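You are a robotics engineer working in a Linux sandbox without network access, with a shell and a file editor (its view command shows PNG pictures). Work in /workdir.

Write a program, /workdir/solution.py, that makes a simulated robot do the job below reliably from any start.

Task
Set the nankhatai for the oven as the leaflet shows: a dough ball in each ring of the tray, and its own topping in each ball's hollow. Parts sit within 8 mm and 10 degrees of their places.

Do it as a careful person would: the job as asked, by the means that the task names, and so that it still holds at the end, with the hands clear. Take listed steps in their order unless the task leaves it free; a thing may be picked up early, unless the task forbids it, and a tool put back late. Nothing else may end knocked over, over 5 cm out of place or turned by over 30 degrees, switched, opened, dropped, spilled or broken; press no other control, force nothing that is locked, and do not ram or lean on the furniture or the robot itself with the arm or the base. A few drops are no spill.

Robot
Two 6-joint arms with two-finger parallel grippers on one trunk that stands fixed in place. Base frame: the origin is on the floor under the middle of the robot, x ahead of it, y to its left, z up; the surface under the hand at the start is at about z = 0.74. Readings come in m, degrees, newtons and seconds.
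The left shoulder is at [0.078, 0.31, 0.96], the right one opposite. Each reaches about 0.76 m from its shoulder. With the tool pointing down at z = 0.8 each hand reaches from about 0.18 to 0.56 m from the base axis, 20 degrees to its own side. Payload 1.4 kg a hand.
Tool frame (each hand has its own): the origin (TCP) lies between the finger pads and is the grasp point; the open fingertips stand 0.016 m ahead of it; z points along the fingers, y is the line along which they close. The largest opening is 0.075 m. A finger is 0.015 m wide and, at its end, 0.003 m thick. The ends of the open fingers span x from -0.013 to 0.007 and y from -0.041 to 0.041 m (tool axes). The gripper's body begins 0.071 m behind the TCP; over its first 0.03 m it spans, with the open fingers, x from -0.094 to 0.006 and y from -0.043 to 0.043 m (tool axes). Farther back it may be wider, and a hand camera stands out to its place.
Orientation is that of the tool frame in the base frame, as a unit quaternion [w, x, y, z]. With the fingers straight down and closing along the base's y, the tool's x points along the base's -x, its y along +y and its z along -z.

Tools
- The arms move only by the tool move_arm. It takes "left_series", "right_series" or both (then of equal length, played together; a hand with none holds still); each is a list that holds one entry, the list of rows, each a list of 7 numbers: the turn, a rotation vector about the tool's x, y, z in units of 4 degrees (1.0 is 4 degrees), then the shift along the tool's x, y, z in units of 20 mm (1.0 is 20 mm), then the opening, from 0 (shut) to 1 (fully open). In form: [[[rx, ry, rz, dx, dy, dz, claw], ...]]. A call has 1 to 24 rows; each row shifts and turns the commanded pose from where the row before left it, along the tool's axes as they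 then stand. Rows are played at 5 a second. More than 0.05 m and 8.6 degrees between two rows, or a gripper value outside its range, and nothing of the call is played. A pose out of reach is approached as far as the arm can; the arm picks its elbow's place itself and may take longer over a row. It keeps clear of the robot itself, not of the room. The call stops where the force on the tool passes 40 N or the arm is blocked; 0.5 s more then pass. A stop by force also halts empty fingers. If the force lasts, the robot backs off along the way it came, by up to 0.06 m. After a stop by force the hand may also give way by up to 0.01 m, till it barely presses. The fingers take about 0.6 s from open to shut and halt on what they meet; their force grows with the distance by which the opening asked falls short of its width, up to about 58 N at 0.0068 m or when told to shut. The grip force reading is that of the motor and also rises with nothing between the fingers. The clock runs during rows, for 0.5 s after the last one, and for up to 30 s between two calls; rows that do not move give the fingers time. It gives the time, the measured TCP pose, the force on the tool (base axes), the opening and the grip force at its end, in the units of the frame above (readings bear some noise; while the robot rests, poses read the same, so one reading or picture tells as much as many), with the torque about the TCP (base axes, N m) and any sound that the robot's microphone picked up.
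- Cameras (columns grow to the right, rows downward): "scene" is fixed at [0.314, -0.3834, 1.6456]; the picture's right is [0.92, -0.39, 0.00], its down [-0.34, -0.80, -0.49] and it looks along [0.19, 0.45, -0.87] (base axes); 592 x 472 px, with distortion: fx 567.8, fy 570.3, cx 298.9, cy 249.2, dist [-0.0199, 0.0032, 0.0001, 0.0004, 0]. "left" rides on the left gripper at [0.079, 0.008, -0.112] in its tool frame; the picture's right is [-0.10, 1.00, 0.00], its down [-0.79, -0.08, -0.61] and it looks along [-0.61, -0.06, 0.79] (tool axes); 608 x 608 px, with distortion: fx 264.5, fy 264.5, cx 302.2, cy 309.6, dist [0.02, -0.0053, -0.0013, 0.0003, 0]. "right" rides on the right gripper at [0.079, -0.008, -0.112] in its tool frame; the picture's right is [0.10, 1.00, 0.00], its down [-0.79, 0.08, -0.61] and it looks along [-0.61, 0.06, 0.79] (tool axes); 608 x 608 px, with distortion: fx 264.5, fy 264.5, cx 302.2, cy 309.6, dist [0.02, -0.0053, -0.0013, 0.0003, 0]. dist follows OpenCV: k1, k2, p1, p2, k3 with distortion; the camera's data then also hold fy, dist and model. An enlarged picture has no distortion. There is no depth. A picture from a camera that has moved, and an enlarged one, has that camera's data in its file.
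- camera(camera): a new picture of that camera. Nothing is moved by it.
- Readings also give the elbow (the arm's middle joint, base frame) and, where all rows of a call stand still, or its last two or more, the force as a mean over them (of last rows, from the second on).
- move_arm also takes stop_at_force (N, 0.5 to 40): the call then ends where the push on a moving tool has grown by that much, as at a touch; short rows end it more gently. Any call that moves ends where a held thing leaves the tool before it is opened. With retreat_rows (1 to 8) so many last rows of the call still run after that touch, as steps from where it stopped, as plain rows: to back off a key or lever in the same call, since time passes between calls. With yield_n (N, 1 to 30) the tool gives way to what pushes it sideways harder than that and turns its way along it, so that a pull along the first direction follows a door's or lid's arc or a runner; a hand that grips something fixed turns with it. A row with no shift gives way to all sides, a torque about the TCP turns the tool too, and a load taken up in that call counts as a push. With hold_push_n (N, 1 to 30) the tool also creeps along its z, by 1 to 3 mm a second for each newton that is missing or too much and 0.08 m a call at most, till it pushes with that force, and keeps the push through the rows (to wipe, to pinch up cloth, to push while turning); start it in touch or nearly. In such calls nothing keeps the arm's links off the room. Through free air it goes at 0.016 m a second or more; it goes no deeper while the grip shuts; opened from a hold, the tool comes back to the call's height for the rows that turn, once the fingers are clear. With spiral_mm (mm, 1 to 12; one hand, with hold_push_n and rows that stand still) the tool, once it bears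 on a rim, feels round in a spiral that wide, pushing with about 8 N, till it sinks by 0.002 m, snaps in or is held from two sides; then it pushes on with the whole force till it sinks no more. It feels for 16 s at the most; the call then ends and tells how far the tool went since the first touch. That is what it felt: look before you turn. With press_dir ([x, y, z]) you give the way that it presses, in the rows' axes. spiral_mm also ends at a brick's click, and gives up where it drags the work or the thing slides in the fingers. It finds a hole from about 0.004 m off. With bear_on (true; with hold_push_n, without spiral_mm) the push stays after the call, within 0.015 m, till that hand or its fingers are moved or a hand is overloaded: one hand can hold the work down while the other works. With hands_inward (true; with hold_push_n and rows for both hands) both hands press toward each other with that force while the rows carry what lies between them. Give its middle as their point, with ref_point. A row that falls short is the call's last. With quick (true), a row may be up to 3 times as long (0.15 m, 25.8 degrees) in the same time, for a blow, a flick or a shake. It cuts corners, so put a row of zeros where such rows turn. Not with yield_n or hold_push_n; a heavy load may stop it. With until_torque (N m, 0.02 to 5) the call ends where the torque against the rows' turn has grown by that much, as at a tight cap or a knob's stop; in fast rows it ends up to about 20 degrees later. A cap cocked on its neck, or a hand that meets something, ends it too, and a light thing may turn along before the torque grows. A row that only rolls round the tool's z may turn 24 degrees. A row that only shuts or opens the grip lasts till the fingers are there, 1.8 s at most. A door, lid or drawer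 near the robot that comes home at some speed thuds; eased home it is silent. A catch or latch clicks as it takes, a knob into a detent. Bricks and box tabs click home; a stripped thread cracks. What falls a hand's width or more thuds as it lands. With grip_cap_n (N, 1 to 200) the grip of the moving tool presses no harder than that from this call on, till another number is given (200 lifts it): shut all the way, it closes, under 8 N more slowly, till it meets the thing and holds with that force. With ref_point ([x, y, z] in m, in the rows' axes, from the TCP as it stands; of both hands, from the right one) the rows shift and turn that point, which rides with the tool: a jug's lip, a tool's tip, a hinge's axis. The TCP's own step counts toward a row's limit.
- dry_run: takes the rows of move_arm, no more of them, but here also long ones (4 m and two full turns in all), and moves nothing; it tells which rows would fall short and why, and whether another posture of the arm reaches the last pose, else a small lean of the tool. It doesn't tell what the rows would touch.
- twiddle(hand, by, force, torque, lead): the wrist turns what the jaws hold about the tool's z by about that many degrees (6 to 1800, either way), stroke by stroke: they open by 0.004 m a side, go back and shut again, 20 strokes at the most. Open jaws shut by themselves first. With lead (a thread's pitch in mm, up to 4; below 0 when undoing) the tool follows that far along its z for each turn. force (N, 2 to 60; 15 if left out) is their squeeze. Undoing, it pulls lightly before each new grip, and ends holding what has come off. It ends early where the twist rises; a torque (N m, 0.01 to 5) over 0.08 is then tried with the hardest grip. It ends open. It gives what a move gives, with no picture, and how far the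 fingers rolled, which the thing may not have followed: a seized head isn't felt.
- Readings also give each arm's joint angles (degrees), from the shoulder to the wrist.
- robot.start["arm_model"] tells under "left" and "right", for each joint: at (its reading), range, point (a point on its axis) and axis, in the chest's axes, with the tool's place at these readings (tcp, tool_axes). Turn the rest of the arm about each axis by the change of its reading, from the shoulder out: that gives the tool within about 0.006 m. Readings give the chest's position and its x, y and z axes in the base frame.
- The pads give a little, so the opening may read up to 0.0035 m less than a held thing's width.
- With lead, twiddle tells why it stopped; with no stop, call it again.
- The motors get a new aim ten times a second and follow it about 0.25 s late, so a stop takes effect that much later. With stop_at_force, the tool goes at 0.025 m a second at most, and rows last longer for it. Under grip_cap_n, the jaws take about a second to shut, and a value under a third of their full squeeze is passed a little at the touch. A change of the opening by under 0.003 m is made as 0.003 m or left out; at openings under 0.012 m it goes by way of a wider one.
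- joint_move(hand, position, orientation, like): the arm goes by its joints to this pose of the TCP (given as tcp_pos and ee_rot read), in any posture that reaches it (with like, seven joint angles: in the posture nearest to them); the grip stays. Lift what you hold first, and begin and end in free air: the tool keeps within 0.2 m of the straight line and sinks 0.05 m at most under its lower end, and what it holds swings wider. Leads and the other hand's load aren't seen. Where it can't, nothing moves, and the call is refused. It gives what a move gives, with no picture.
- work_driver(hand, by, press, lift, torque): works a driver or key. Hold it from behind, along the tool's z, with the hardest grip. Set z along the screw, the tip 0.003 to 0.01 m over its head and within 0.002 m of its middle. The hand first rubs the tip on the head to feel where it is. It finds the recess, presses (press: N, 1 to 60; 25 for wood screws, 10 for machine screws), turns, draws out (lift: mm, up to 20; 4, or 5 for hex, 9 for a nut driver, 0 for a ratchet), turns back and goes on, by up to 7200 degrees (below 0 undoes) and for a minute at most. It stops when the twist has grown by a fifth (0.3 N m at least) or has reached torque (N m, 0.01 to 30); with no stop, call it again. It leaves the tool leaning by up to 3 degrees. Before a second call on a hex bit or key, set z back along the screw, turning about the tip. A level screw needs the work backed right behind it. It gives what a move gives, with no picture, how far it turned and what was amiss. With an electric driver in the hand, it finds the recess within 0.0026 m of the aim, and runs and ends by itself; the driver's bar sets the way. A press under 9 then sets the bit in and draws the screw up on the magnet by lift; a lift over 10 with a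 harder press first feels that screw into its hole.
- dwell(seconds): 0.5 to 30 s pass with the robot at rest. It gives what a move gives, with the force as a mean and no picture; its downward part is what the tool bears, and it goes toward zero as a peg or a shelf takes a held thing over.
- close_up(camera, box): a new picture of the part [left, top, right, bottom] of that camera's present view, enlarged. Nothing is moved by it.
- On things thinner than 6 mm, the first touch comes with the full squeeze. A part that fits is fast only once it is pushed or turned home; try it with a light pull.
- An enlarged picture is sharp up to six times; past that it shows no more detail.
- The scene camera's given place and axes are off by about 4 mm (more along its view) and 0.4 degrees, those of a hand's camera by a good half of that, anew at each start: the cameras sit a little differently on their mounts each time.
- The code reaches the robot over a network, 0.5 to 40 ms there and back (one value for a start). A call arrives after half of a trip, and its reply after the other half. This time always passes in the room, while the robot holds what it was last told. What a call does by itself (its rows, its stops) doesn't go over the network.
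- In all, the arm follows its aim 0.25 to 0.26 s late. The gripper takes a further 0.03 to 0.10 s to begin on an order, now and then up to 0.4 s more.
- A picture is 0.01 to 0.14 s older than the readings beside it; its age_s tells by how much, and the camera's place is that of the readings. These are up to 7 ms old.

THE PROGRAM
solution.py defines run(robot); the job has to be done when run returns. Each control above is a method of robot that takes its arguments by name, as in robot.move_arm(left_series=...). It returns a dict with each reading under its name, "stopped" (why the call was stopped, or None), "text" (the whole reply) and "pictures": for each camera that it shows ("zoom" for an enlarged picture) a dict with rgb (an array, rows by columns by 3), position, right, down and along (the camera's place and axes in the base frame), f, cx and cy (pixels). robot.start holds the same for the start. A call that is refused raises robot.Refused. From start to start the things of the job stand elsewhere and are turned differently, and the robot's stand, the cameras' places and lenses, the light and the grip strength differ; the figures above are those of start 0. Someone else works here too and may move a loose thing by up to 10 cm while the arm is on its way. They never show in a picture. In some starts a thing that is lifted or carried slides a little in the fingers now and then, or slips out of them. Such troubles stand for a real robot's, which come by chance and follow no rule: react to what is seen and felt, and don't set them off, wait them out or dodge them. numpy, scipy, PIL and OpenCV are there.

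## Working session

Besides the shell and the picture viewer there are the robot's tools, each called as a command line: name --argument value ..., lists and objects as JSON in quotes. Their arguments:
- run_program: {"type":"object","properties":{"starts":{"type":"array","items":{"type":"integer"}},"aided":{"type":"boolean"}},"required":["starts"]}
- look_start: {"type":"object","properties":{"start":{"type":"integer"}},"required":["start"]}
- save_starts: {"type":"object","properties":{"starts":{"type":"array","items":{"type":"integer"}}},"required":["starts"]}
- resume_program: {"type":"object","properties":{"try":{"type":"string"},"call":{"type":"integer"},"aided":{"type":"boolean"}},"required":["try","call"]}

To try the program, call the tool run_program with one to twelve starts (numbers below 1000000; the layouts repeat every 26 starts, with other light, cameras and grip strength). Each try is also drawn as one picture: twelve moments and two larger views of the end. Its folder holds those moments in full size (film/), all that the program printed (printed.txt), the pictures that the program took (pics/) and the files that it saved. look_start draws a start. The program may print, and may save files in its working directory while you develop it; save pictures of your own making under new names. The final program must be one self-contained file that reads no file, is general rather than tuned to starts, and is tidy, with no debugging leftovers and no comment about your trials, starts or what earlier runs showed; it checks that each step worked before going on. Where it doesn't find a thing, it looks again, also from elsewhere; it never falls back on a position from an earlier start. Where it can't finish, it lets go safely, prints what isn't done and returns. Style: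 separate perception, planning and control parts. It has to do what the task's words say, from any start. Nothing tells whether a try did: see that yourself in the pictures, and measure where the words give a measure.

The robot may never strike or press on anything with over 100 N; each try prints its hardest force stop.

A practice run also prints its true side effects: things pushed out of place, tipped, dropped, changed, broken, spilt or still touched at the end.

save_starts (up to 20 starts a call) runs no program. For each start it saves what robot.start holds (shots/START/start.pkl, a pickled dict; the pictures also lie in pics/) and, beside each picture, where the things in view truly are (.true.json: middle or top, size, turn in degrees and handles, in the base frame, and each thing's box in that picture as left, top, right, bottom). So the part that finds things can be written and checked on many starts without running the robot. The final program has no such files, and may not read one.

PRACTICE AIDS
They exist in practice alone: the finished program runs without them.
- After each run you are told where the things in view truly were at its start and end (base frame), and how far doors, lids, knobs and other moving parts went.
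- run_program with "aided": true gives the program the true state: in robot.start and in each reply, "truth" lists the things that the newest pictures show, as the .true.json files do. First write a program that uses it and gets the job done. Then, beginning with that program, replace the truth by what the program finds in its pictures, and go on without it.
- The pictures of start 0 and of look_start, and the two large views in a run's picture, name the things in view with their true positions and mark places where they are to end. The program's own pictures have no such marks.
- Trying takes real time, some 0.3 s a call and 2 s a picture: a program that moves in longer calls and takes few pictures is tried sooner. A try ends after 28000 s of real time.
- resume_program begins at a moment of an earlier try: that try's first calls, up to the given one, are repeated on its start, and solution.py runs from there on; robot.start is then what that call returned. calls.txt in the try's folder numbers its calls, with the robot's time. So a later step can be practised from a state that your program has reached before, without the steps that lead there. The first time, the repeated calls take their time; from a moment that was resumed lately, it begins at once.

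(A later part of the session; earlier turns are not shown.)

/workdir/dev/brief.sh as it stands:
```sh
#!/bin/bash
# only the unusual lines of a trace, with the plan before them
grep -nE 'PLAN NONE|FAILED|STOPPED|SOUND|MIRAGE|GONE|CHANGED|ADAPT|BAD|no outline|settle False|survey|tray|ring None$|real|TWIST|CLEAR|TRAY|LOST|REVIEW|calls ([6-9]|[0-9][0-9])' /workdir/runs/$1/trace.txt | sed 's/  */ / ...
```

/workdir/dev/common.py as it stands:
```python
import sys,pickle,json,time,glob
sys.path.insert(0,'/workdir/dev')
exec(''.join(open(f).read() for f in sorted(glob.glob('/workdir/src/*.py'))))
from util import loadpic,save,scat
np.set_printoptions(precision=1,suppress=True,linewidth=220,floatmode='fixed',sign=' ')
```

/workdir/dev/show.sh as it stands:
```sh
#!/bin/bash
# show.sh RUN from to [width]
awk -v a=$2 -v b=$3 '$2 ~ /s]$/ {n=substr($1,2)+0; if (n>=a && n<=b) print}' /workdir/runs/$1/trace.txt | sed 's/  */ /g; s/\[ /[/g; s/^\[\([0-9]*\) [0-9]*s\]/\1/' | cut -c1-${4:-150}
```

```bash
cd /workdir && dev/brief.sh 026_start13 | tail -50
```

```text
234:[678 1297s] PLAN NONE pistachio
236:[705 1355s] survey False [[191.0, 192.0], [228.0, 229.0]] pist(475,-37)0.96 card(586,302)0.92 card(586,216)0.92 card(584,130)0.91 rose(518,303)0.92 rose(517,219)0.92 
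249:[745 1445s] PLAN NONE pistachio
252:[752 1460s] PLAN NONE pistachio
255:[757 1469s] PLAN NONE pistachio
257:[758 1474s] STOPPED fell short left from [ 37.9 66.5 46.1 50.1 112.2 51.8] at [ 19.2 71.5 33.5 81.8 96.8 79.1] aims [[ 38.2 67.5 45.7 51.0 111.3 53.9]
262:[763 1481s] PLAN NONE pistachio
265:[794 1532s] survey False [[192.0, 191.0], [229.0, 229.0]] card(586,302)0.92 card(586,216)0.92 card(584,130)0.91 rose(518,303)0.92 rose(517,219)0.92 rose(515,133)0.93 
266:[851 1639s] survey True [[191.0, 192.0], [229.0, 229.0]] card(586,302)0.92 card(586,216)0.92 card(584,130)0.91 rose(518,303)0.92 rose(517,219)0.92 rose(515,133)0.93 c
267:[851 1639s] REVIEW
285:[887 1709s] PLAN NONE pistachio
288:[892 1719s] PLAN NONE pistachio
291:[897 1730s] PLAN NONE pistachio
294:[904 1746s] PLAN NONE pistachio
297:[910 1760s] PLAN NONE pistachio
300:[916 1773s] PLAN NONE pistachio
303:[921 1784s] PLAN NONE pistachio
306:[928 1800s] PLAN NONE pistachio
308:[937 1817s] inspect pistachio [ 462.6 68.5 745.5] t126 yaw22 BAD3,BAD29,58 | err [ 15.0 -63.6 -16.5] true t0 dyaw 114 
309:[937 1817s] PLAN NONE pistachio
312:[943 1834s] STOPPED fell short left from [ 42.1 63.7 55.1 50.4 133.1 59.6] at [-54.2 40.3 64.6 73.4 80.6 37.8] aims [[ 41.6 61.2 49.8 57.8 132.5 59.3]
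316:[968 1871s] survey False [[192.0, 191.0], [229.0, 229.0]] card(586,302)0.92 card(586,216)0.92 card(584,130)0.91 rose(518,303)0.92 rose(517,219)0.92 rose(515,133)0.93 
317:[1024 1971s] survey True [[191.0, 192.0], [228.0, 229.0]] card(586,302)0.92 card(586,216)0.92 card(584,130)0.91 rose(518,303)0.92 rose(517,219)0.92 rose(515,133)0.93 
318:[1024 1971s] REVIEW
336:[1060 2038s] PLAN NONE pistachio
339:[1068 2055s] PLAN NONE pistachio
342:[1073 2066s] PLAN NONE pistachio
345:[1078 2075s] PLAN NONE pistachio
348:[1083 2083s] PLAN NONE pistachio
351:[1088 2092s] PLAN NONE pistachio
354:[1095 2105s] PLAN NONE pistachio
357:[1100 2116s] PLAN NONE pistachio
360:[1105 2125s] PLAN NONE pistachio
363:[1115 2147s] STOPPED fell short left from [-26.4 31.4 67.2 75.3 100.1 -14.3] at [-21.7 51.2 44.7 63.7 97.1 -21.2] aims [[-24.8 36.4 61.8 75.3 99.5 -15.3]
366:[1139 2184s] survey False [[191.0, 193.0], [229.0, 229.0]] card(586,302)0.92 card(586,216)0.92 card(584,130)0.91 rose(518,303)0.92 rose(517,219)0.92 rose(515,133)0.93
368:[1195 2282s] survey True [[192.0, 192.0], [228.0, 230.0]] card(586,302)0.92 card(586,216)0.92 card(584,130)0.91 rose(518,303)0.92 rose(517,219)0.92 rose(515,133)0.93 
369:[1195 2282s] REVIEW
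387:[1231 2349s] PLAN NONE pistachio
390:[1236 2358s] PLAN NONE pistachio
393:[1241 2367s] PLAN NONE pistachio
396:[1247 2379s] PLAN NONE pistachio
399:[1253 2392s] PLAN NONE pistachio
402:[1258 2402s] PLAN NONE pistachio
405:[1263 2414s] PLAN NONE pistachio
408:[1268 2422s] PLAN NONE pistachio
411:[1273 2432s] PLAN NONE pistachio
415:[1303 2484s] survey False [[190.0, 192.0], [229.0, 228.0]] card(586,302)0.92 card(586,216)0.92 card(584,130)0.91 rose(518,303)0.92 rose(517,219)0.92 rose(515,133)0.93
416:[1360 2588s] survey True [[190.0, 192.0], [229.0, 230.0]] card(586,302)0.92 card(586,216)0.92 card(584,130)0.91 rose(518,303)0.92 rose(517,219)0.92 rose(515,133)0.93 
417:[1360 2588s] REVIEW
435:[1399 2665s] real 3287s cpu 629s
```

```bash
cd /workdir && dev/show.sh 026_start13 560 765 210; ls runs/026_start13
```

```text
563 hold [-0.3 0.2 0.0] [-0.0 -0.0 -0.0] ok w10.6/1.6N t128 | err [1.3 -1.4 0.7] true t128 dyaw -1
566 hold [0.0 0.0 0.0] [0.0 0.0 0.0] BAD,BAD w10.6/2.2N t88 | err [1.6 -1.3 1.1] true t88 dyaw 3
571 settle True calls 5 miss [0.0 0.0 1.5] rot [0.2 0.3 -0.3] elbow 112 F [-1.5, -0.7, 5.6]
572 opening 18.5 -> 18.4 calls 1 0.9s grip 0.0
575 no outline pistachio [300.0 -270.0 752.4]
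576 observe: gone ['pist(300,-270,752)0.90'] new ['pist(323,-273,745)0.90']
576 inspect pistachio [300.0 -270.0 752.4] GONE | err [-20.7 2.0 7.4] true t0 dyaw 69
584 inspect pistachio [323.1 -272.8 745.0] t0 yaw119 1,25 | err [2.4 -0.6 0.0] true t0 dyaw 0 
584 PLAN pistachio left w11.4 gap9.0 y-61 p38 r0 r0.29 -> ring 6 [449.3 303.1 763.0] t0 yaw-91 y89 p38 r0 drop 1.1 risk 0.41 0.9s
588 remeasure pistachio [0.3 0.3 0.1] ok | err [2.6 -0.3 0.1] true t0 dyaw 0
589 STOPPED fell short left from [62.4 69.4 44.3 29.7 93.4 1.2] at [61.6 69.3 45.6 29.1 93.6 1.3] aims [[63.9 71.0 43.8 28.8 93.7 1.4]
589 settle False calls 1 miss [31.8 29.4 18.8] rot [1.6 0.8 3.9] elbow 46 F [-0.1, -0.3, 0.9]
590 TRANSFER FAILED
597 inspect pistachio [323.2 -272.7 745.0] t0 yaw119 20 | err [2.5 -0.5 0.0] true t0 dyaw 0 
597 PLAN pistachio right w11.4 gap9.0 y-61 p36 r0 r0.23 -> ring 8 [448.7 133.2 763.0] t0 yaw-91 y89 p36 r0 drop 1.4 risk 0.39 0.9s
599 remeasure pistachio [-0.1 0.3 0.5] ok | err [2.4 -0.2 0.5] true t0 dyaw 0
602 settle True calls 3 miss [-0.6 -0.5 -0.2] rot [-0.2 -0.0 -0.0] elbow 142 F [-1.5, -0.2, 1.5]
603 opening 10.1 -> 10.6 calls 1 1.0s grip 2.8
604 hold [0.2 0.1 -0.3] [-0.8 1.2 0.2] ok w10.6/2.8N t1 | err [2.9 -0.5 0.2] true t3 dyaw 0
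608 hold [0.1 -0.0 -0.0] [0.1 0.0 0.1] ok w10.6/2.2N t54 | err [1.6 -0.9 -0.8] true t54 dyaw 1
612 hold [-0.0 0.0 0.1] [-0.1 -0.0 -0.0] ok w10.6/2.6N t2 | err [0.2 -0.7 -0.2] true t3 dyaw 1
619 settle True calls 7 miss [-1.2 -1.1 -0.5] rot [-0.1 0.3 -0.0] elbow 54 F [-1.8, -1.3, 0.7]
620 opening 18.5 -> 18.6 calls 1 0.9s grip 0.1
627 inspect pistachio [446.5 131.4 763.0] t0 yaw-91 19 | err [-1.9 -0.9 1.0] true t0 dyaw 0 PLACE off [-2.2 -1.8 -0.0] turn 0.5 ring 8
632 inspect pistachio [462.1 68.3 745.5] t126 yaw22 19 | err [14.4 -63.9 -16.5] true t0 dyaw 113 
632 PLAN NONE pistachio
632 FREEING None
637 inspect pistachio [462.3 67.9 745.9] t124 yaw21 37 | err [14.7 -64.2 -16.1] true t0 dyaw 113 
637 PLAN NONE pistachio
637 FREEING None
663 survey False [[191.0, 192.0], [229.0, 229.0]] pist(475,-37)0.96 card(586,302)0.92 card(586,216)0.92 card(584,130)0.91 rose(518,303)0.92 rose(517,219)0.92 rose(515,133)0.93 coco(449,303)0.91 coco(448,218)0.9
668 inspect pistachio [462.3 68.3 745.5] t125 yaw22 45 | err [14.7 -63.9 -16.5] true t0 dyaw 114 
668 PLAN NONE pistachio
668 FREEING None
673 inspect pistachio [462.1 67.8 745.9] t124 yaw21 23 | err [14.5 -64.3 -16.1] true t0 dyaw 112 
673 PLAN NONE pistachio
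673 FREEING None
678 inspect pistachio [462.2 68.4 745.8] t126 yaw21 24 | err [14.6 -63.7 -16.2] true t0 dyaw 112 
678 PLAN NONE pistachio
678 FREEING None
705 survey False [[191.0, 192.0], [228.0, 229.0]] pist(475,-37)0.96 card(586,302)0.92 card(586,216)0.92 card(584,130)0.91 rose(518,303)0.92 rose(517,219)0.92 rose(515,133)0.93 coco(449,303)0.91 coco(448,218)0.9
710 inspect pistachio [462.5 67.9 746.2] t127 yaw20 41 | err [14.8 -64.2 -15.8] true t0 dyaw 112 
715 inspect pistachio [474.2 -35.8 753.0] t0 yaw-157 13 | err [27.8 -167.8 -9.0] true t0 dyaw -66 
715 PLAN pistachio left w11.4 gap9.0 y-157 p-32 r-0 r0.16 -> ring 6 [449.3 303.1 763.0] t0 yaw-91 y-91 p-32 r-0 drop 1.5 risk 0.22 1.0s
719 remeasure pistachio [0.2 -0.8 -0.0] ok | err [28.0 -168.6 -9.0] true t0 dyaw -66
724 settle True calls 5 miss [-0.4 0.1 -0.5] rot [-0.2 0.4 0.1] elbow 66 F [-2.3, 5.0, 1.3]
725 opening 10.1 -> 10.8 calls 1 0.9s grip 1.2
726 hold [0.9 0.4 -0.1] [-0.4 -0.4 -1.4] ok w10.8/1.2N t1 | err [29.1 -168.8 -9.1] true t0 dyaw -67
730 hold [-0.0 0.1 -0.0] [-0.0 -0.0 -0.1] ok w10.8/1.1N t27 | err [-61.4 174.5 76.0] true t0 dyaw -8
733 hold [0.0 0.0 0.0] [-0.0 -0.0 -0.1] ok w10.8/1.4N t0 | err [0.4 172.5 16.2] true t0 dyaw 1
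738 settle True calls 5 miss [0.3 0.3 -0.6] rot [0.2 -0.2 -0.0] elbow 86 F [-2.3, 1.9, -0.1]
739 opening 18.5 -> 18.8 calls 1 0.9s grip 0.1
745 inspect pistachio [448.2 304.6 763.0] t0 yaw-91 16 | err [-2.2 172.3 1.0] true t0 dyaw 1 PLACE off [-1.0 1.5 -0.0] turn 0.4 ring 6
745 PLAN NONE pistachio
745 FREEING None
752 inspect pistachio [463.1 68.3 744.9] t126 yaw22 8,99 | err [15.4 -63.9 -17.1] true t0 dyaw 113 
752 PLAN NONE pistachio
752 FREEING None
757 inspect pistachio [462.9 67.7 746.0] t123 yaw22 44 | err [15.2 -64.4 -16.0] true t0 dyaw 113 
757 PLAN NONE pistachio
757 FREEING None
758 STOPPED fell short left from [37.9 66.5 46.1 50.1 112.2 51.8] at [19.2 71.5 33.5 81.8 96.8 79.1] aims [[38.2 67.5 45.7 51.0 111.3 53.9]
763 inspect pistachio [462.4 68.4 745.1] t126 yaw21 16 | err [14.8 -63.7 -16.9] true t0 dyaw 112 
763 PLAN NONE pistachio
763 FREEING None
calls.txt
film
film.png
log.pkl
pics
printed.txt
solution.py
trace.txt
```

```bash
cd /workdir && python - <<'E'
import pickle,glob
L=pickle.load(open('runs/026_start13/log.pkl','rb'))
for o in L['outl']:
    if 628<=o['n']<=637: print(o['n'],o['k'],o['guess'])
for v in L['views']:
    if 628<=v['n']<=637: print('view',v['n'],v['k'])
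E
ls runs/026_start13/pics | sed -n '300,320p'; cat dev/t_hold.py; cat dev/runlog.py
```

```text
629 249 [0.46237605 0.07057964 0.745     ]
632 251 [0.46237605 0.07057964 0.745     ]
634 252 [0.4620796  0.06826465 0.745532  ]
637 254 [0.4620796  0.06826465 0.745532  ]
view 630 250
view 635 253
1190_left.png
1192_left.json
1192_left.png
1194_left.json
1194_left.png
1196_left.json
1196_left.png
1200_right.json
1200_right.png
1202_right.json
1202_right.png
1204_right.json
1204_right.png
1206_right.json
1206_right.png
1209_left.json
1209_left.png
1211_left.json
1211_left.png
1213_left.json
1213_left.png
exec(open('common.py').read());exec(open('runlog.py').read())
ims=[]
def draw(L,e,size=256):
    pic=log_pic(L,e);im=pic.rgb.astype(np.uint8).copy();o=trace_outline(pic,e['kind'],e['guess'])
    im=np.clip(im*1.3,0,255).astype(np.uint8)
    if o:
        for p in pic.project(apply(o.plane,np.column_stack([o.points,0*o.points[:,0]]))): cv2.circle(im,(int(p[0]),int(p[1])),2,(0,255,0),-1)
    if e.get('fits'):
        P=pic.project(apply(e['fits'][-1]['pose'],SHAPES[e['kind']].corners));cv2.polylines(im,[cv2.convexHull(P.astype(np.int32))],True,(0,255,255),1)
    F=pic.project(apply(e['tool'],finger_points(e['opening']))).reshape(4,-1,2)
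    for f in F[[0,2]]: cv2.polylines(im,[f.astype(np.int32)],False,(255,0,255),1)
    im=cv2.resize(im,(size,size),interpolation=cv2.INTER_AREA);cv2.putText(im,str(e['n']),(3,14),0,0.5,(255,255,255),1);return im
for a in sys.argv[1:]:
    run,ns=a.split(':');L=load_log(run)
    for n in ns.split(','): ims.append(draw(L,[e for e in L['outl'] if e['n']==int(n)][0],320))
while len(ims)%4: ims.append(0*ims[0])
save('a',np.vstack([np.hstack(ims[k:k+4]) for k in range(0,len(ims),4)]))
def load_log(run):
    L=pickle.load(open(f'../runs/{run}/log.pkl','rb'));L['run']=run;L['models']={}
    for h,c in L['cal'].items():
        m=ArmModel(h);m._set_errors(c['err']);L['models'][h]=m
    L['files']=sorted([f for f in glob.glob(f'../runs/{run}/pics/*.png') if '/000_' not in f],key=lambda f:int(f.split('/')[-1].split('_')[0]))
    ns=[int(l.split()[0]) for l in open(f'../runs/{run}/calls.txt') if l.split()[-1] in('camera','close_up')];L['k']={n:i for i,n in enumerate(ns)}
    return L
def log_pic(L,e):
    f=L['files'][L['k'][e['n']]];d=dict(e['meta']);d['rgb']=cv2.imread(f)[:,:,::-1].copy()
    return Picture(d,e['pose'],L['cal'][e['side']]['cast'])
def log_view(L,e): return TableView(log_pic(L,e),L['models'][e['side']].mount,e['opening'],e['load'])
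def stitched(V,W):
    im=np.zeros(TABLE.shape+(3,),np.float32);w=np.zeros(TABLE.shape)+1e-9
    for v in V:
        P=v.grid.points(BOARD_Z);k=v.shows(P)/length(P-v.eye)**8;im[v.window]+=v.picture.sample(P)*k[...,None];w[v.window]+=k
    im=(im/w[...,None]).astype(np.uint8).copy();P=TABLE.points(TABLE_Z)
    for b in W.boards+[(W.tray,TRAY_SIZE)]: im[abs(inside_plate(*b,P))<0.0006]=(0,255,255)
    im[W.clutter&~morph(W.clutter,'narrow',2*MM)]=(255,0,255)
    for p in W.parts: c=TABLE.cells(p.centre);cv2.circle(im,(int(c[1]),int(c[0])),24 if p.shape is BALL else 13,(255,255,255),1)
    for v in V: c=TABLE.cells(v.eye);cv2.circle(im,(int(c[1]),int(c[0])),5,(0,255,0),-1)
    return im[::-1,::-1]
```

```bash
cd /workdir/dev && python t_hold.py 026_start13:629,632,634,637
```

```text
(no output)
```

View /workdir/viz/a.png

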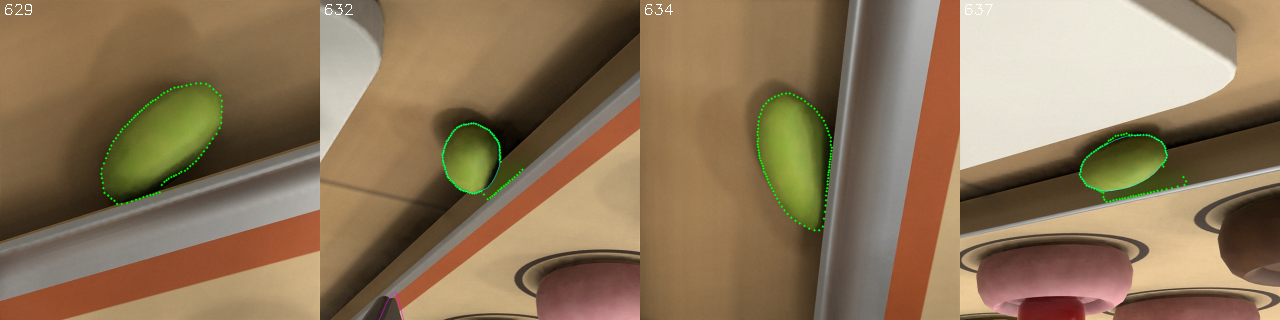

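```bash
cd /workdir && grep -nE "survey|pist" runs/026_start13/trace.txt | sed 's/  */ /g' | cut -c1-420 | head -24; cat dev/t_snap.py; cat src/b_shapes.py; sed -n 1,30p src/d_percept.py
```

```text
5:[75 154s] survey False [[192.0, 192.0], [228.0, 230.0]] rose(622,523)0.93 rose(444,433)0.92 card(531,591)0.92 rose(433,522)0.92 coco(615,597)0.92 card(548,516)0.92 card(628,449)0.91 coco(491,516)0.91 coco(555,442)0.91 almo(601,-21)0.99 pist(462,71)0.98 almo(457,-69)0.97 almo(429,-7)0.96 pist(475,-37)0.96 pist(367,-128)0.90 cher(554,-53)0.84 cher(534,-127)0.84 almo(611,350)0.78 cher(495,-108)0.74 almo(574,-273)0.60 
183:[536 1006s] inspect pistachio [ 367.3 -127.9 745.0] t179 yaw85 16 | err [ 2.0 -1.1 0.0] true t180 dyaw 0 
184:[536 1006s] PLAN pistachio right w11.4 gap9.0 y-94 p-42 r1 r0.18 -> ring None [ 360.0 -150.0 750.1] t92 yaw-162 y-45 p47 r-4 drop 0.8 risk 4.90 2.2s
185:[539 1015s] remeasure pistachio [-0.3 -0.4 0.6] ok | err [ 1.7 -1.5 0.6] true t180 dyaw 0
188:[553 1041s] inspect pistachio [ 367.1 -127.3 745.0] t180 yaw85 12 | err [ 1.7 -0.5 0.0] true t180 dyaw -0 
189:[553 1041s] PLAN pistachio right w11.4 gap3.0 y84 p49 r-1 r0.54 -> ring None [ 300.0 -270.0 750.1] t86 yaw-140 y87 p-45 r2 drop 0.8 risk 4.67 2.5s
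190:[555 1047s] remeasure pistachio [-0.7 -0.1 0.3] ok | err [ 1.0 -0.7 0.3] true t180 dyaw -0
198:[575 1078s] no outline pistachio [ 300.0 -270.0 752.4]
199:[576 1078s] observe: gone ['pist(300,-270,752)0.90'] new ['pist(323,-273,745)0.90']
200:[576 1078s] inspect pistachio [ 300.0 -270.0 752.4] GONE | err [-20.7 2.0 7.4] true t0 dyaw 69
201:[584 1092s] inspect pistachio [ 323.1 -272.8 745.0] t0 yaw119 1,25 | err [ 2.4 -0.6 0.0] true t0 dyaw 0 
202:[584 1092s] PLAN pistachio left w11.4 gap9.0 y-61 p38 r0 r0.29 -> ring 6 [ 449.3 303.1 763.0] t0 yaw-91 y89 p38 r0 drop 1.1 risk 0.41 0.9s
203:[588 1104s] remeasure pistachio [ 0.3 0.3 0.1] ok | err [ 2.6 -0.3 0.1] true t0 dyaw 0
209:[597 1122s] inspect pistachio [ 323.2 -272.7 745.0] t0 yaw119 20 | err [ 2.5 -0.5 0.0] true t0 dyaw 0 
210:[597 1122s] PLAN pistachio right w11.4 gap9.0 y-61 p36 r0 r0.23 -> ring 8 [ 448.7 133.2 763.0] t0 yaw-91 y89 p36 r0 drop 1.4 risk 0.39 0.9s
211:[599 1125s] remeasure pistachio [-0.1 0.3 0.5] ok | err [ 2.4 -0.2 0.5] true t0 dyaw 0
219:[627 1178s] inspect pistachio [ 446.5 131.4 763.0] t0 yaw-91 19 | err [-1.9 -0.9 1.0] true t0 dyaw 0 PLACE off [-2.2 -1.8 -0.0] turn 0.5 ring 8
220:[632 1187s] inspect pistachio [ 462.1 68.3 745.5] t126 yaw22 19 | err [ 14.4 -63.9 -16.5] true t0 dyaw 113 
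221:[632 1187s] PLAN NONE pistachio
223:[637 1198s] inspect pistachio [ 462.3 67.9 745.9] t124 yaw21 37 | err [ 14.7 -64.2 -16.1] true t0 dyaw 113 
224:[637 1198s] PLAN NONE pistachio
226:[663 1251s] survey False [[191.0, 192.0], [229.0, 229.0]] pist(475,-37)0.96 card(586,302)0.92 card(586,216)0.92 card(584,130)0.91 rose(518,303)0.92 rose(517,219)0.92 rose(515,133)0.93 coco(449,303)0.91 coco(448,218)0.91 coco(449,133)0.92 almo(585,303)0.96 almo(584,216)0.97 almo(584,132)0.99 cher(518,305)0.84 cher(516,135)0.84 cher(519,219)0.74 pist(446,131)0.90 pist(462,68)0.98
227:[668 1276s] inspect pistachio [ 462.3 68.3 745.5] t125 yaw22 45 | err [ 14.7 -63.9 -16.5] true t0 dyaw 114 
228:[668 1276s] PLAN NONE pistachio
exec(open('common.py').read());exec(open('runlog.py').read())
def desc(T): return 'y%.0f p%.0f r%.0f' % (wrap(bearing(T[:3, 1]) - np.pi / 2) / DEG, np.arctan2(-T[2, 0], -T[2, 2]) / DEG, np.arcsin(T[2, 1]) / DEG)
def pdesc(T): return '%s t%.0f yaw%.0f' % (T[:3, 3] * 1000, tilt(T) / DEG, bearing(T[:3, 0]) / DEG)
def show(tag,part,mv,t0):
    print(' ',tag,mv and (mv.side,'w%.1f gap%.1f'%(mv.grasp.widths*1000,(mv.grasp.openings-mv.grasp.widths)*500),desc(part.pose@mv.grasp.holds),'r%.2f'%mv.grasp.risks,mv.ring,pdesc(mv.setting),'risk %.2f'%mv.risk),'%.1fs'%(time.time()-t0))
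def world_at(L,s):
    W=World();tray,boards,cl=L['table'];W.arrange(tray,boards,np.unpackbits(cl)[:TABLE.shape[0]*TABLE.shape[1]].reshape(TABLE.shape).astype(bool))
    W.parts=[Part(**p) for p in s['parts']];return W,W.parts[s['part']]
rng=np.random.default_rng(0)
if __name__=='__main__':
  for a in sys.argv[1:]:
    run,r=a.split(':');lo,hi=map(int,r.split('-'));L=load_log(run);models=list(L['models'].values())
    for s in L['snaps']:
        if lo<=s['n']<=hi:
            W,part=world_at(L,s);print(run,s['n'],part.kind,pdesc(part.pose),'edge %.1f'%(1000*max(inside_plate(*b,part.centre) for b in W.boards)))
            t0=time.time();mv=plan_move(models,W,part,W.open_places(part.kind),rng);show('move',part,mv,t0)
            if mv is None or mv.grasp.risks>0.8: t0=time.time();show('free',part,plan_freeing(models,W,part,rng),t0)


# ======================================================================================
# Known shapes, and what the leaflet asks for
# ======================================================================================

TABLE_Z, LINER_Z, BOARD_Z, RIM_Z, CLUTTER_Z = 0.740, 0.744, 0.748, 0.753, 0.785
TRAY_SIZE, LINER_SIZE = np.array([0.29, 0.24]), np.array([0.2644, 0.2152])
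RING_RADIUS = 0.0249
# Ring centres in the tray's frame, far row first; x runs along the rows, to the right.
RINGS = np.array([[0.08505 * column, 0.06805 * row, 0.0] for row in (1, 0, -1) for column in (-1, 0, 1)])
# The leaflet's steps: what goes into which row. Nuts lie along the row, narrow end to the right.
ROWS = {"cardamom": 0, "rose": 1, "cocoa": 2, "almond": 0, "cherry": 1, "pistachio": 2}
MOST_SHIFT, MOST_TURN = 8 * MM, 10 * DEG


@dataclass(eq=False)
class Shape:
    """A part as a stack of level rings round its middle, right way up; x points to a nut's narrow end."""

    rings: np.ndarray           # ring, corner, coordinate
    is_round: bool
    grip_axes: list             # lines along which it can be pinched: direction, angle it may be off by, risk
    squeeze: float              # by how much the fingers fall short of its width to hold it without a dent
    softness: float = 1e-4      # by what share a grip may change its width

    def __post_init__(self):
        self.corners = self.rings.reshape(-1, 3)
        self.radius = length(self.corners).max()
        self.height = np.ptp(self.corners[:, 2])
        levels, areas = self.rings.mean(1), self.rings[..., :2].var(1).sum(1)
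        self.centre_of_mass = np.average(levels, 0, areas * np.convolve(np.diff(levels[:, 2]), [1, 1]))
        closed = np.concatenate([self.rings[:1] * [0, 0, 1], self.rings, self.rings[-1:] * [0, 0, 1]])
        closed = np.concatenate([closed, closed[:, :1]], 1)
        self.skin = cv2.resize(closed, (20 * int(self.radius / MM), 24 * len(closed))).reshape(-1, 3)
        self.dots = np.vstack([self.corners, self.skin[::len(self.skin) // 200 | 1]])


def turned_rings(profile, corners):
    spokes = heading(np.linspace(0, 2 * np.pi, corners, endpoint=False))
    return MM * np.array([radius * spokes + z * UP for radius, z in profile])


def nut_rings(size, taper):
    x, y, _ = heading(np.linspace(0, 2 * np.pi, 20, endpoint=False)).T
    y = y * (1 - taper * x)
    levels = [(0.54, -1), (0.868, -0.69), (1, -0.19), (0.932, 0.4), (0.652, 0.836), (0.24, 1)]
    return MM * np.array(size) / 2 * [np.column_stack([s * x, s * y / y.max(), z + 0 * x]) for s, z in levels]


def nut_axes(lengthwise_risk):
    return [(axis, 8 * DEG, risk) for axis, risk in zip(np.eye(3), (lengthwise_risk, 0.0, 0.0))]


ALL_ROUND = [(axis, 4 * DEG, 0.0) for axis in heading(np.linspace(0, np.pi, 24, endpoint=False))]
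ROUND_THE_WAIST = [(axis, 4 * DEG, 0.15) for axis in turn(0, DEG * np.array([22, 45, 68, 112, 135, 158])) @ UP]
BALL = Shape(turned_rings([(17, -8.5), (19.7, -6.7), (20.7, -2.65), (20.3, 2.35), (18.5, 6.4), (15.9, 8.5),
                           (12.5, 5.5)], 48), True, ALL_ROUND, 3.3 * MM, 0.035)
HOLLOW_FLOOR = 5.5 * MM * UP
CHERRY = Shape(turned_rings([(6.9, -7), (9, -3.95), (9, 1.05), (6.35, 5.55), (2.25, 7)], 24),
               True, ALL_ROUND + 4 * [(UP, 4 * DEG, 0.0)], 0.9 * MM)
# The cherry's two sharp edges: radius, height, and how steeply the faces on either side of it look up.
CHERRY_CREASES = [(6.9 * MM, -7 * MM, -90 * DEG, -35 * DEG), (6.35 * MM, 5.55 * MM, 30 * DEG, 71 * DEG)]
ALMOND = Shape(nut_rings((23.4, 13.85, 8.9), 0.28), False, nut_axes(0.15), 1.5 * MM)
PISTACHIO = Shape(nut_rings((20.2, 11.45, 10.0), 0.105), False, 4 * nut_axes(0.6) + ROUND_THE_WAIST, 1.3 * MM)
SHAPES = {"cardamom": BALL, "rose": BALL, "cocoa": BALL, "almond": ALMOND, "cherry": CHERRY, "pistachio": PISTACHIO}

# Each material's colours, as a stretch of (log red/green, log green/blue) counted from the liner's.
TINTS = {"liner": [(-0.01, -0.02), (0.03, 0.04)], "wood": [(0.04, -0.02), (0.15, 0.18)],
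         "grey": [(-0.14, -0.27), (-0.04, -0.11)], "blue": [(-0.47, -0.55), (-0.32, -0.47)],
         "cardamom": [(-0.10, 0.05), (0.03, 0.30)], "rose": [(0.17, -0.30), (0.36, -0.29)],
         "cocoa": [(0.13, -0.11), (0.30, 0.12)], "almond": [(0.29, 0.12), (0.39, 0.40)],
         "cherry": [(0.60, -0.20), (1.60, -0.33)], "pistachio": [(-0.17, 0.36), (-0.27, 0.75)]}
BROWNS = {"almond", "cocoa"}    # their colours overlap, so size tells them apart


def same_colour(name):
    return BROWNS if name in BROWNS else {name}


# ======================================================================================
# Perception
# ======================================================================================

class Picture:
    """A picture together with its camera's pose."""

    def __init__(self, data, pose=None, cast=None):
        self.rgb = np.asarray(data["rgb"], np.float32)
        self.cast = cast        # the liner's tint as this camera sees it
        self.focal = np.array([data["f"], data.get("fy", data["f"])])
        self.centre = np.array([data["cx"], data["cy"]])
        self.distortion = np.array(data.get("dist", np.zeros(5)), float)
        if pose is None:
            axes = np.array([data["right"], data["down"], data["along"]], float).T
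            pose = frame(Rotation.from_matrix(axes).as_matrix(), data["position"])
        self.pose = pose

    def project(self, points):
        """Pixels (column, row) of points."""
        local = apply(inverse(self.pose), points)
        x, y = np.moveaxis(local[..., :2] / np.maximum(local[..., 2:], 1e-3), -1, 0)
        k1, k2, p1, p2, k3 = self.distortion
        r2 = np.minimum(x * x + y * y, 4)
        gain = 1 + r2 * (k1 + r2 * (k2 + r2 * k3))
        return self.centre + self.focal * np.stack([x * gain + 2 * p1 * x * y + p2 * (r2 + 2 * x * x),
                                                    y * gain + 2 * p2 * x * y + p1 * (r2 + 2 * y * y)], -1)

    def sample(self, points):
```

```bash
cd /workdir && cat dev/t_truth.py dev/common.py; ls shots | tr '\n' ' '; python - <<'E'
import json,glob
for s in (13,39,65):
    for f in glob.glob(f'/workdir/shots/{s}/pics/*.true.json'):
        d=json.load(open(f))
        L=d if isinstance(d,list) else d.get('things',d)
        for t in L:
            if 'pist' in t['name'] or 'tray' in t['name']: print(s,f.split('/')[-1],{k:v for k,v in t.items() if k in('name','centre','yaw','tilt','size')})
E
```

```text
exec(open('common.py').read())
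run,kind=sys.argv[1:3];L=pickle.load(open(f'../runs/{run}/log.pkl','rb'));last={}
for e in L['outl']:
    for t in e['truth']:
        if kind in t['name']:
            key=t.get('id') or t.get('key') or '';rest={k:v for k,v in t.items() if k not in('centre','box','yaw','tilt','top','name')}
            s=str(rest)
            if s not in last: last[s]=1;print(e['n'],t)
import sys,pickle,json,time,glob
sys.path.insert(0,'/workdir/dev')
exec(''.join(open(f).read() for f in sorted(glob.glob('/workdir/src/*.py'))))
from util import loadpic,save,scat
np.set_printoptions(precision=1,suppress=True,linewidth=220,floatmode='fixed',sign=' ')
0 1 10 11 12 13 14 15 16 17 18 19 2 20 21 22 23 24 25 3 4 5 6 7 8 9 13 000_scene.true.json {'name': 'lined oven tray', 'centre': [0.52, 0.221, 0.746], 'size': [0.29, 0.24, 0.013], 'yaw': -90.0, 'tilt': 0}
13 000_scene.true.json {'name': 'pistachio kernel', 'centre': [0.372, -0.125, 0.745], 'size': [0.02, 0.011, 0.01], 'yaw': 86.0, 'tilt': 180}
13 000_right.true.json {'name': 'lined oven tray', 'centre': [0.52, 0.221, 0.746], 'size': [0.29, 0.24, 0.013], 'yaw': -90.0, 'tilt': 0}
13 000_right.true.json {'name': 'pistachio kernel', 'centre': [0.372, -0.125, 0.745], 'size': [0.02, 0.011, 0.01], 'yaw': 86.0, 'tilt': 180}
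13 000_left.true.json {'name': 'lined oven tray', 'centre': [0.52, 0.221, 0.746], 'size': [0.29, 0.24, 0.013], 'yaw': -90.0, 'tilt': 0}
13 000_left.true.json {'name': 'pistachio kernel', 'centre': [0.372, -0.125, 0.745], 'size': [0.02, 0.011, 0.01], 'yaw': 86.0, 'tilt': 180}
```

```bash
cd /workdir && cat dev/traygeo.py | head -40; python - <<'E'
import cv2,glob
exec(open('/workdir/dev/common.py').read().replace("'../","'/workdir/")) if False else None
E
ls runs/026_start13/film
```

```text
from util import *
p=loadpic('/workdir/runs/004_start2/pics/013_zoom.png')
im,xs,ys=ortho(p,0.40,0.70,-0.14,0.21,0.742,0.0002)
g=im.astype(float).mean(2);m=(g<95).astype(np.uint8)
n,l,st,c=cv2.connectedComponentsWithStats(m)
C=[]
for i in range(1,n):
    if 200<st[i,2]<300 and 200<st[i,3]<300:
        r,cc=np.nonzero(l==i);P=np.c_[xs[r],ys[cc]];ce=P.mean(0);d=np.linalg.norm(P-ce,axis=1)
        print(ce.round(4),d.mean(),d.std()*np.sqrt(12));C.append(ce)
C=np.array(C);ce=C.mean(0);print(ce)
a=np.radians(6);R=np.array([[np.cos(a),np.sin(a)],[-np.sin(a),np.cos(a)]])
print(((C-ce)@R.T).round(4))
red=(im[...,0].astype(int)-im[...,1]>55)
r,cc=np.nonzero(red);P=(np.c_[xs[r],ys[cc]]-ce)@R.T
for ax in (0,1):
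    q=P[np.abs(P[:,1-ax])<0.08][:,ax];q=q[np.abs(q)<0.14]
    for s in (1,-1): print(ax,s,np.percentile(s*q[s*q>0.05],[1,50,99]))
00_0s.png
01_47s.png
02_131s.png
03_220s.png
04_354s.png
05_683s.png
06_845s.png
07_1173s.png
08_1451s.png
09_1790s.png
10_2467s.png
11_2665s.png
```

```bash
cd /workdir && python - <<'E'
import cv2,numpy as np
a=cv2.imread('shots/13/pics/000_scene.png');b=cv2.imread('runs/026_start13/pics/000_scene.png')
c=cv2.imread('shots/13/pics/000_right.png')
def cr(i): return cv2.resize(i[150:400,150:450],None,fx=2.5,fy=2.5,interpolation=cv2.INTER_CUBIC)
cv2.imwrite('viz/a.png',np.hstack([cr(a),cr(b)]) if b is not None else cr(a))
E
ls runs/026_start13/pics | head -5
```

```text
000_left.json
000_left.png
000_right.json
000_right.png
000_scene.json
```

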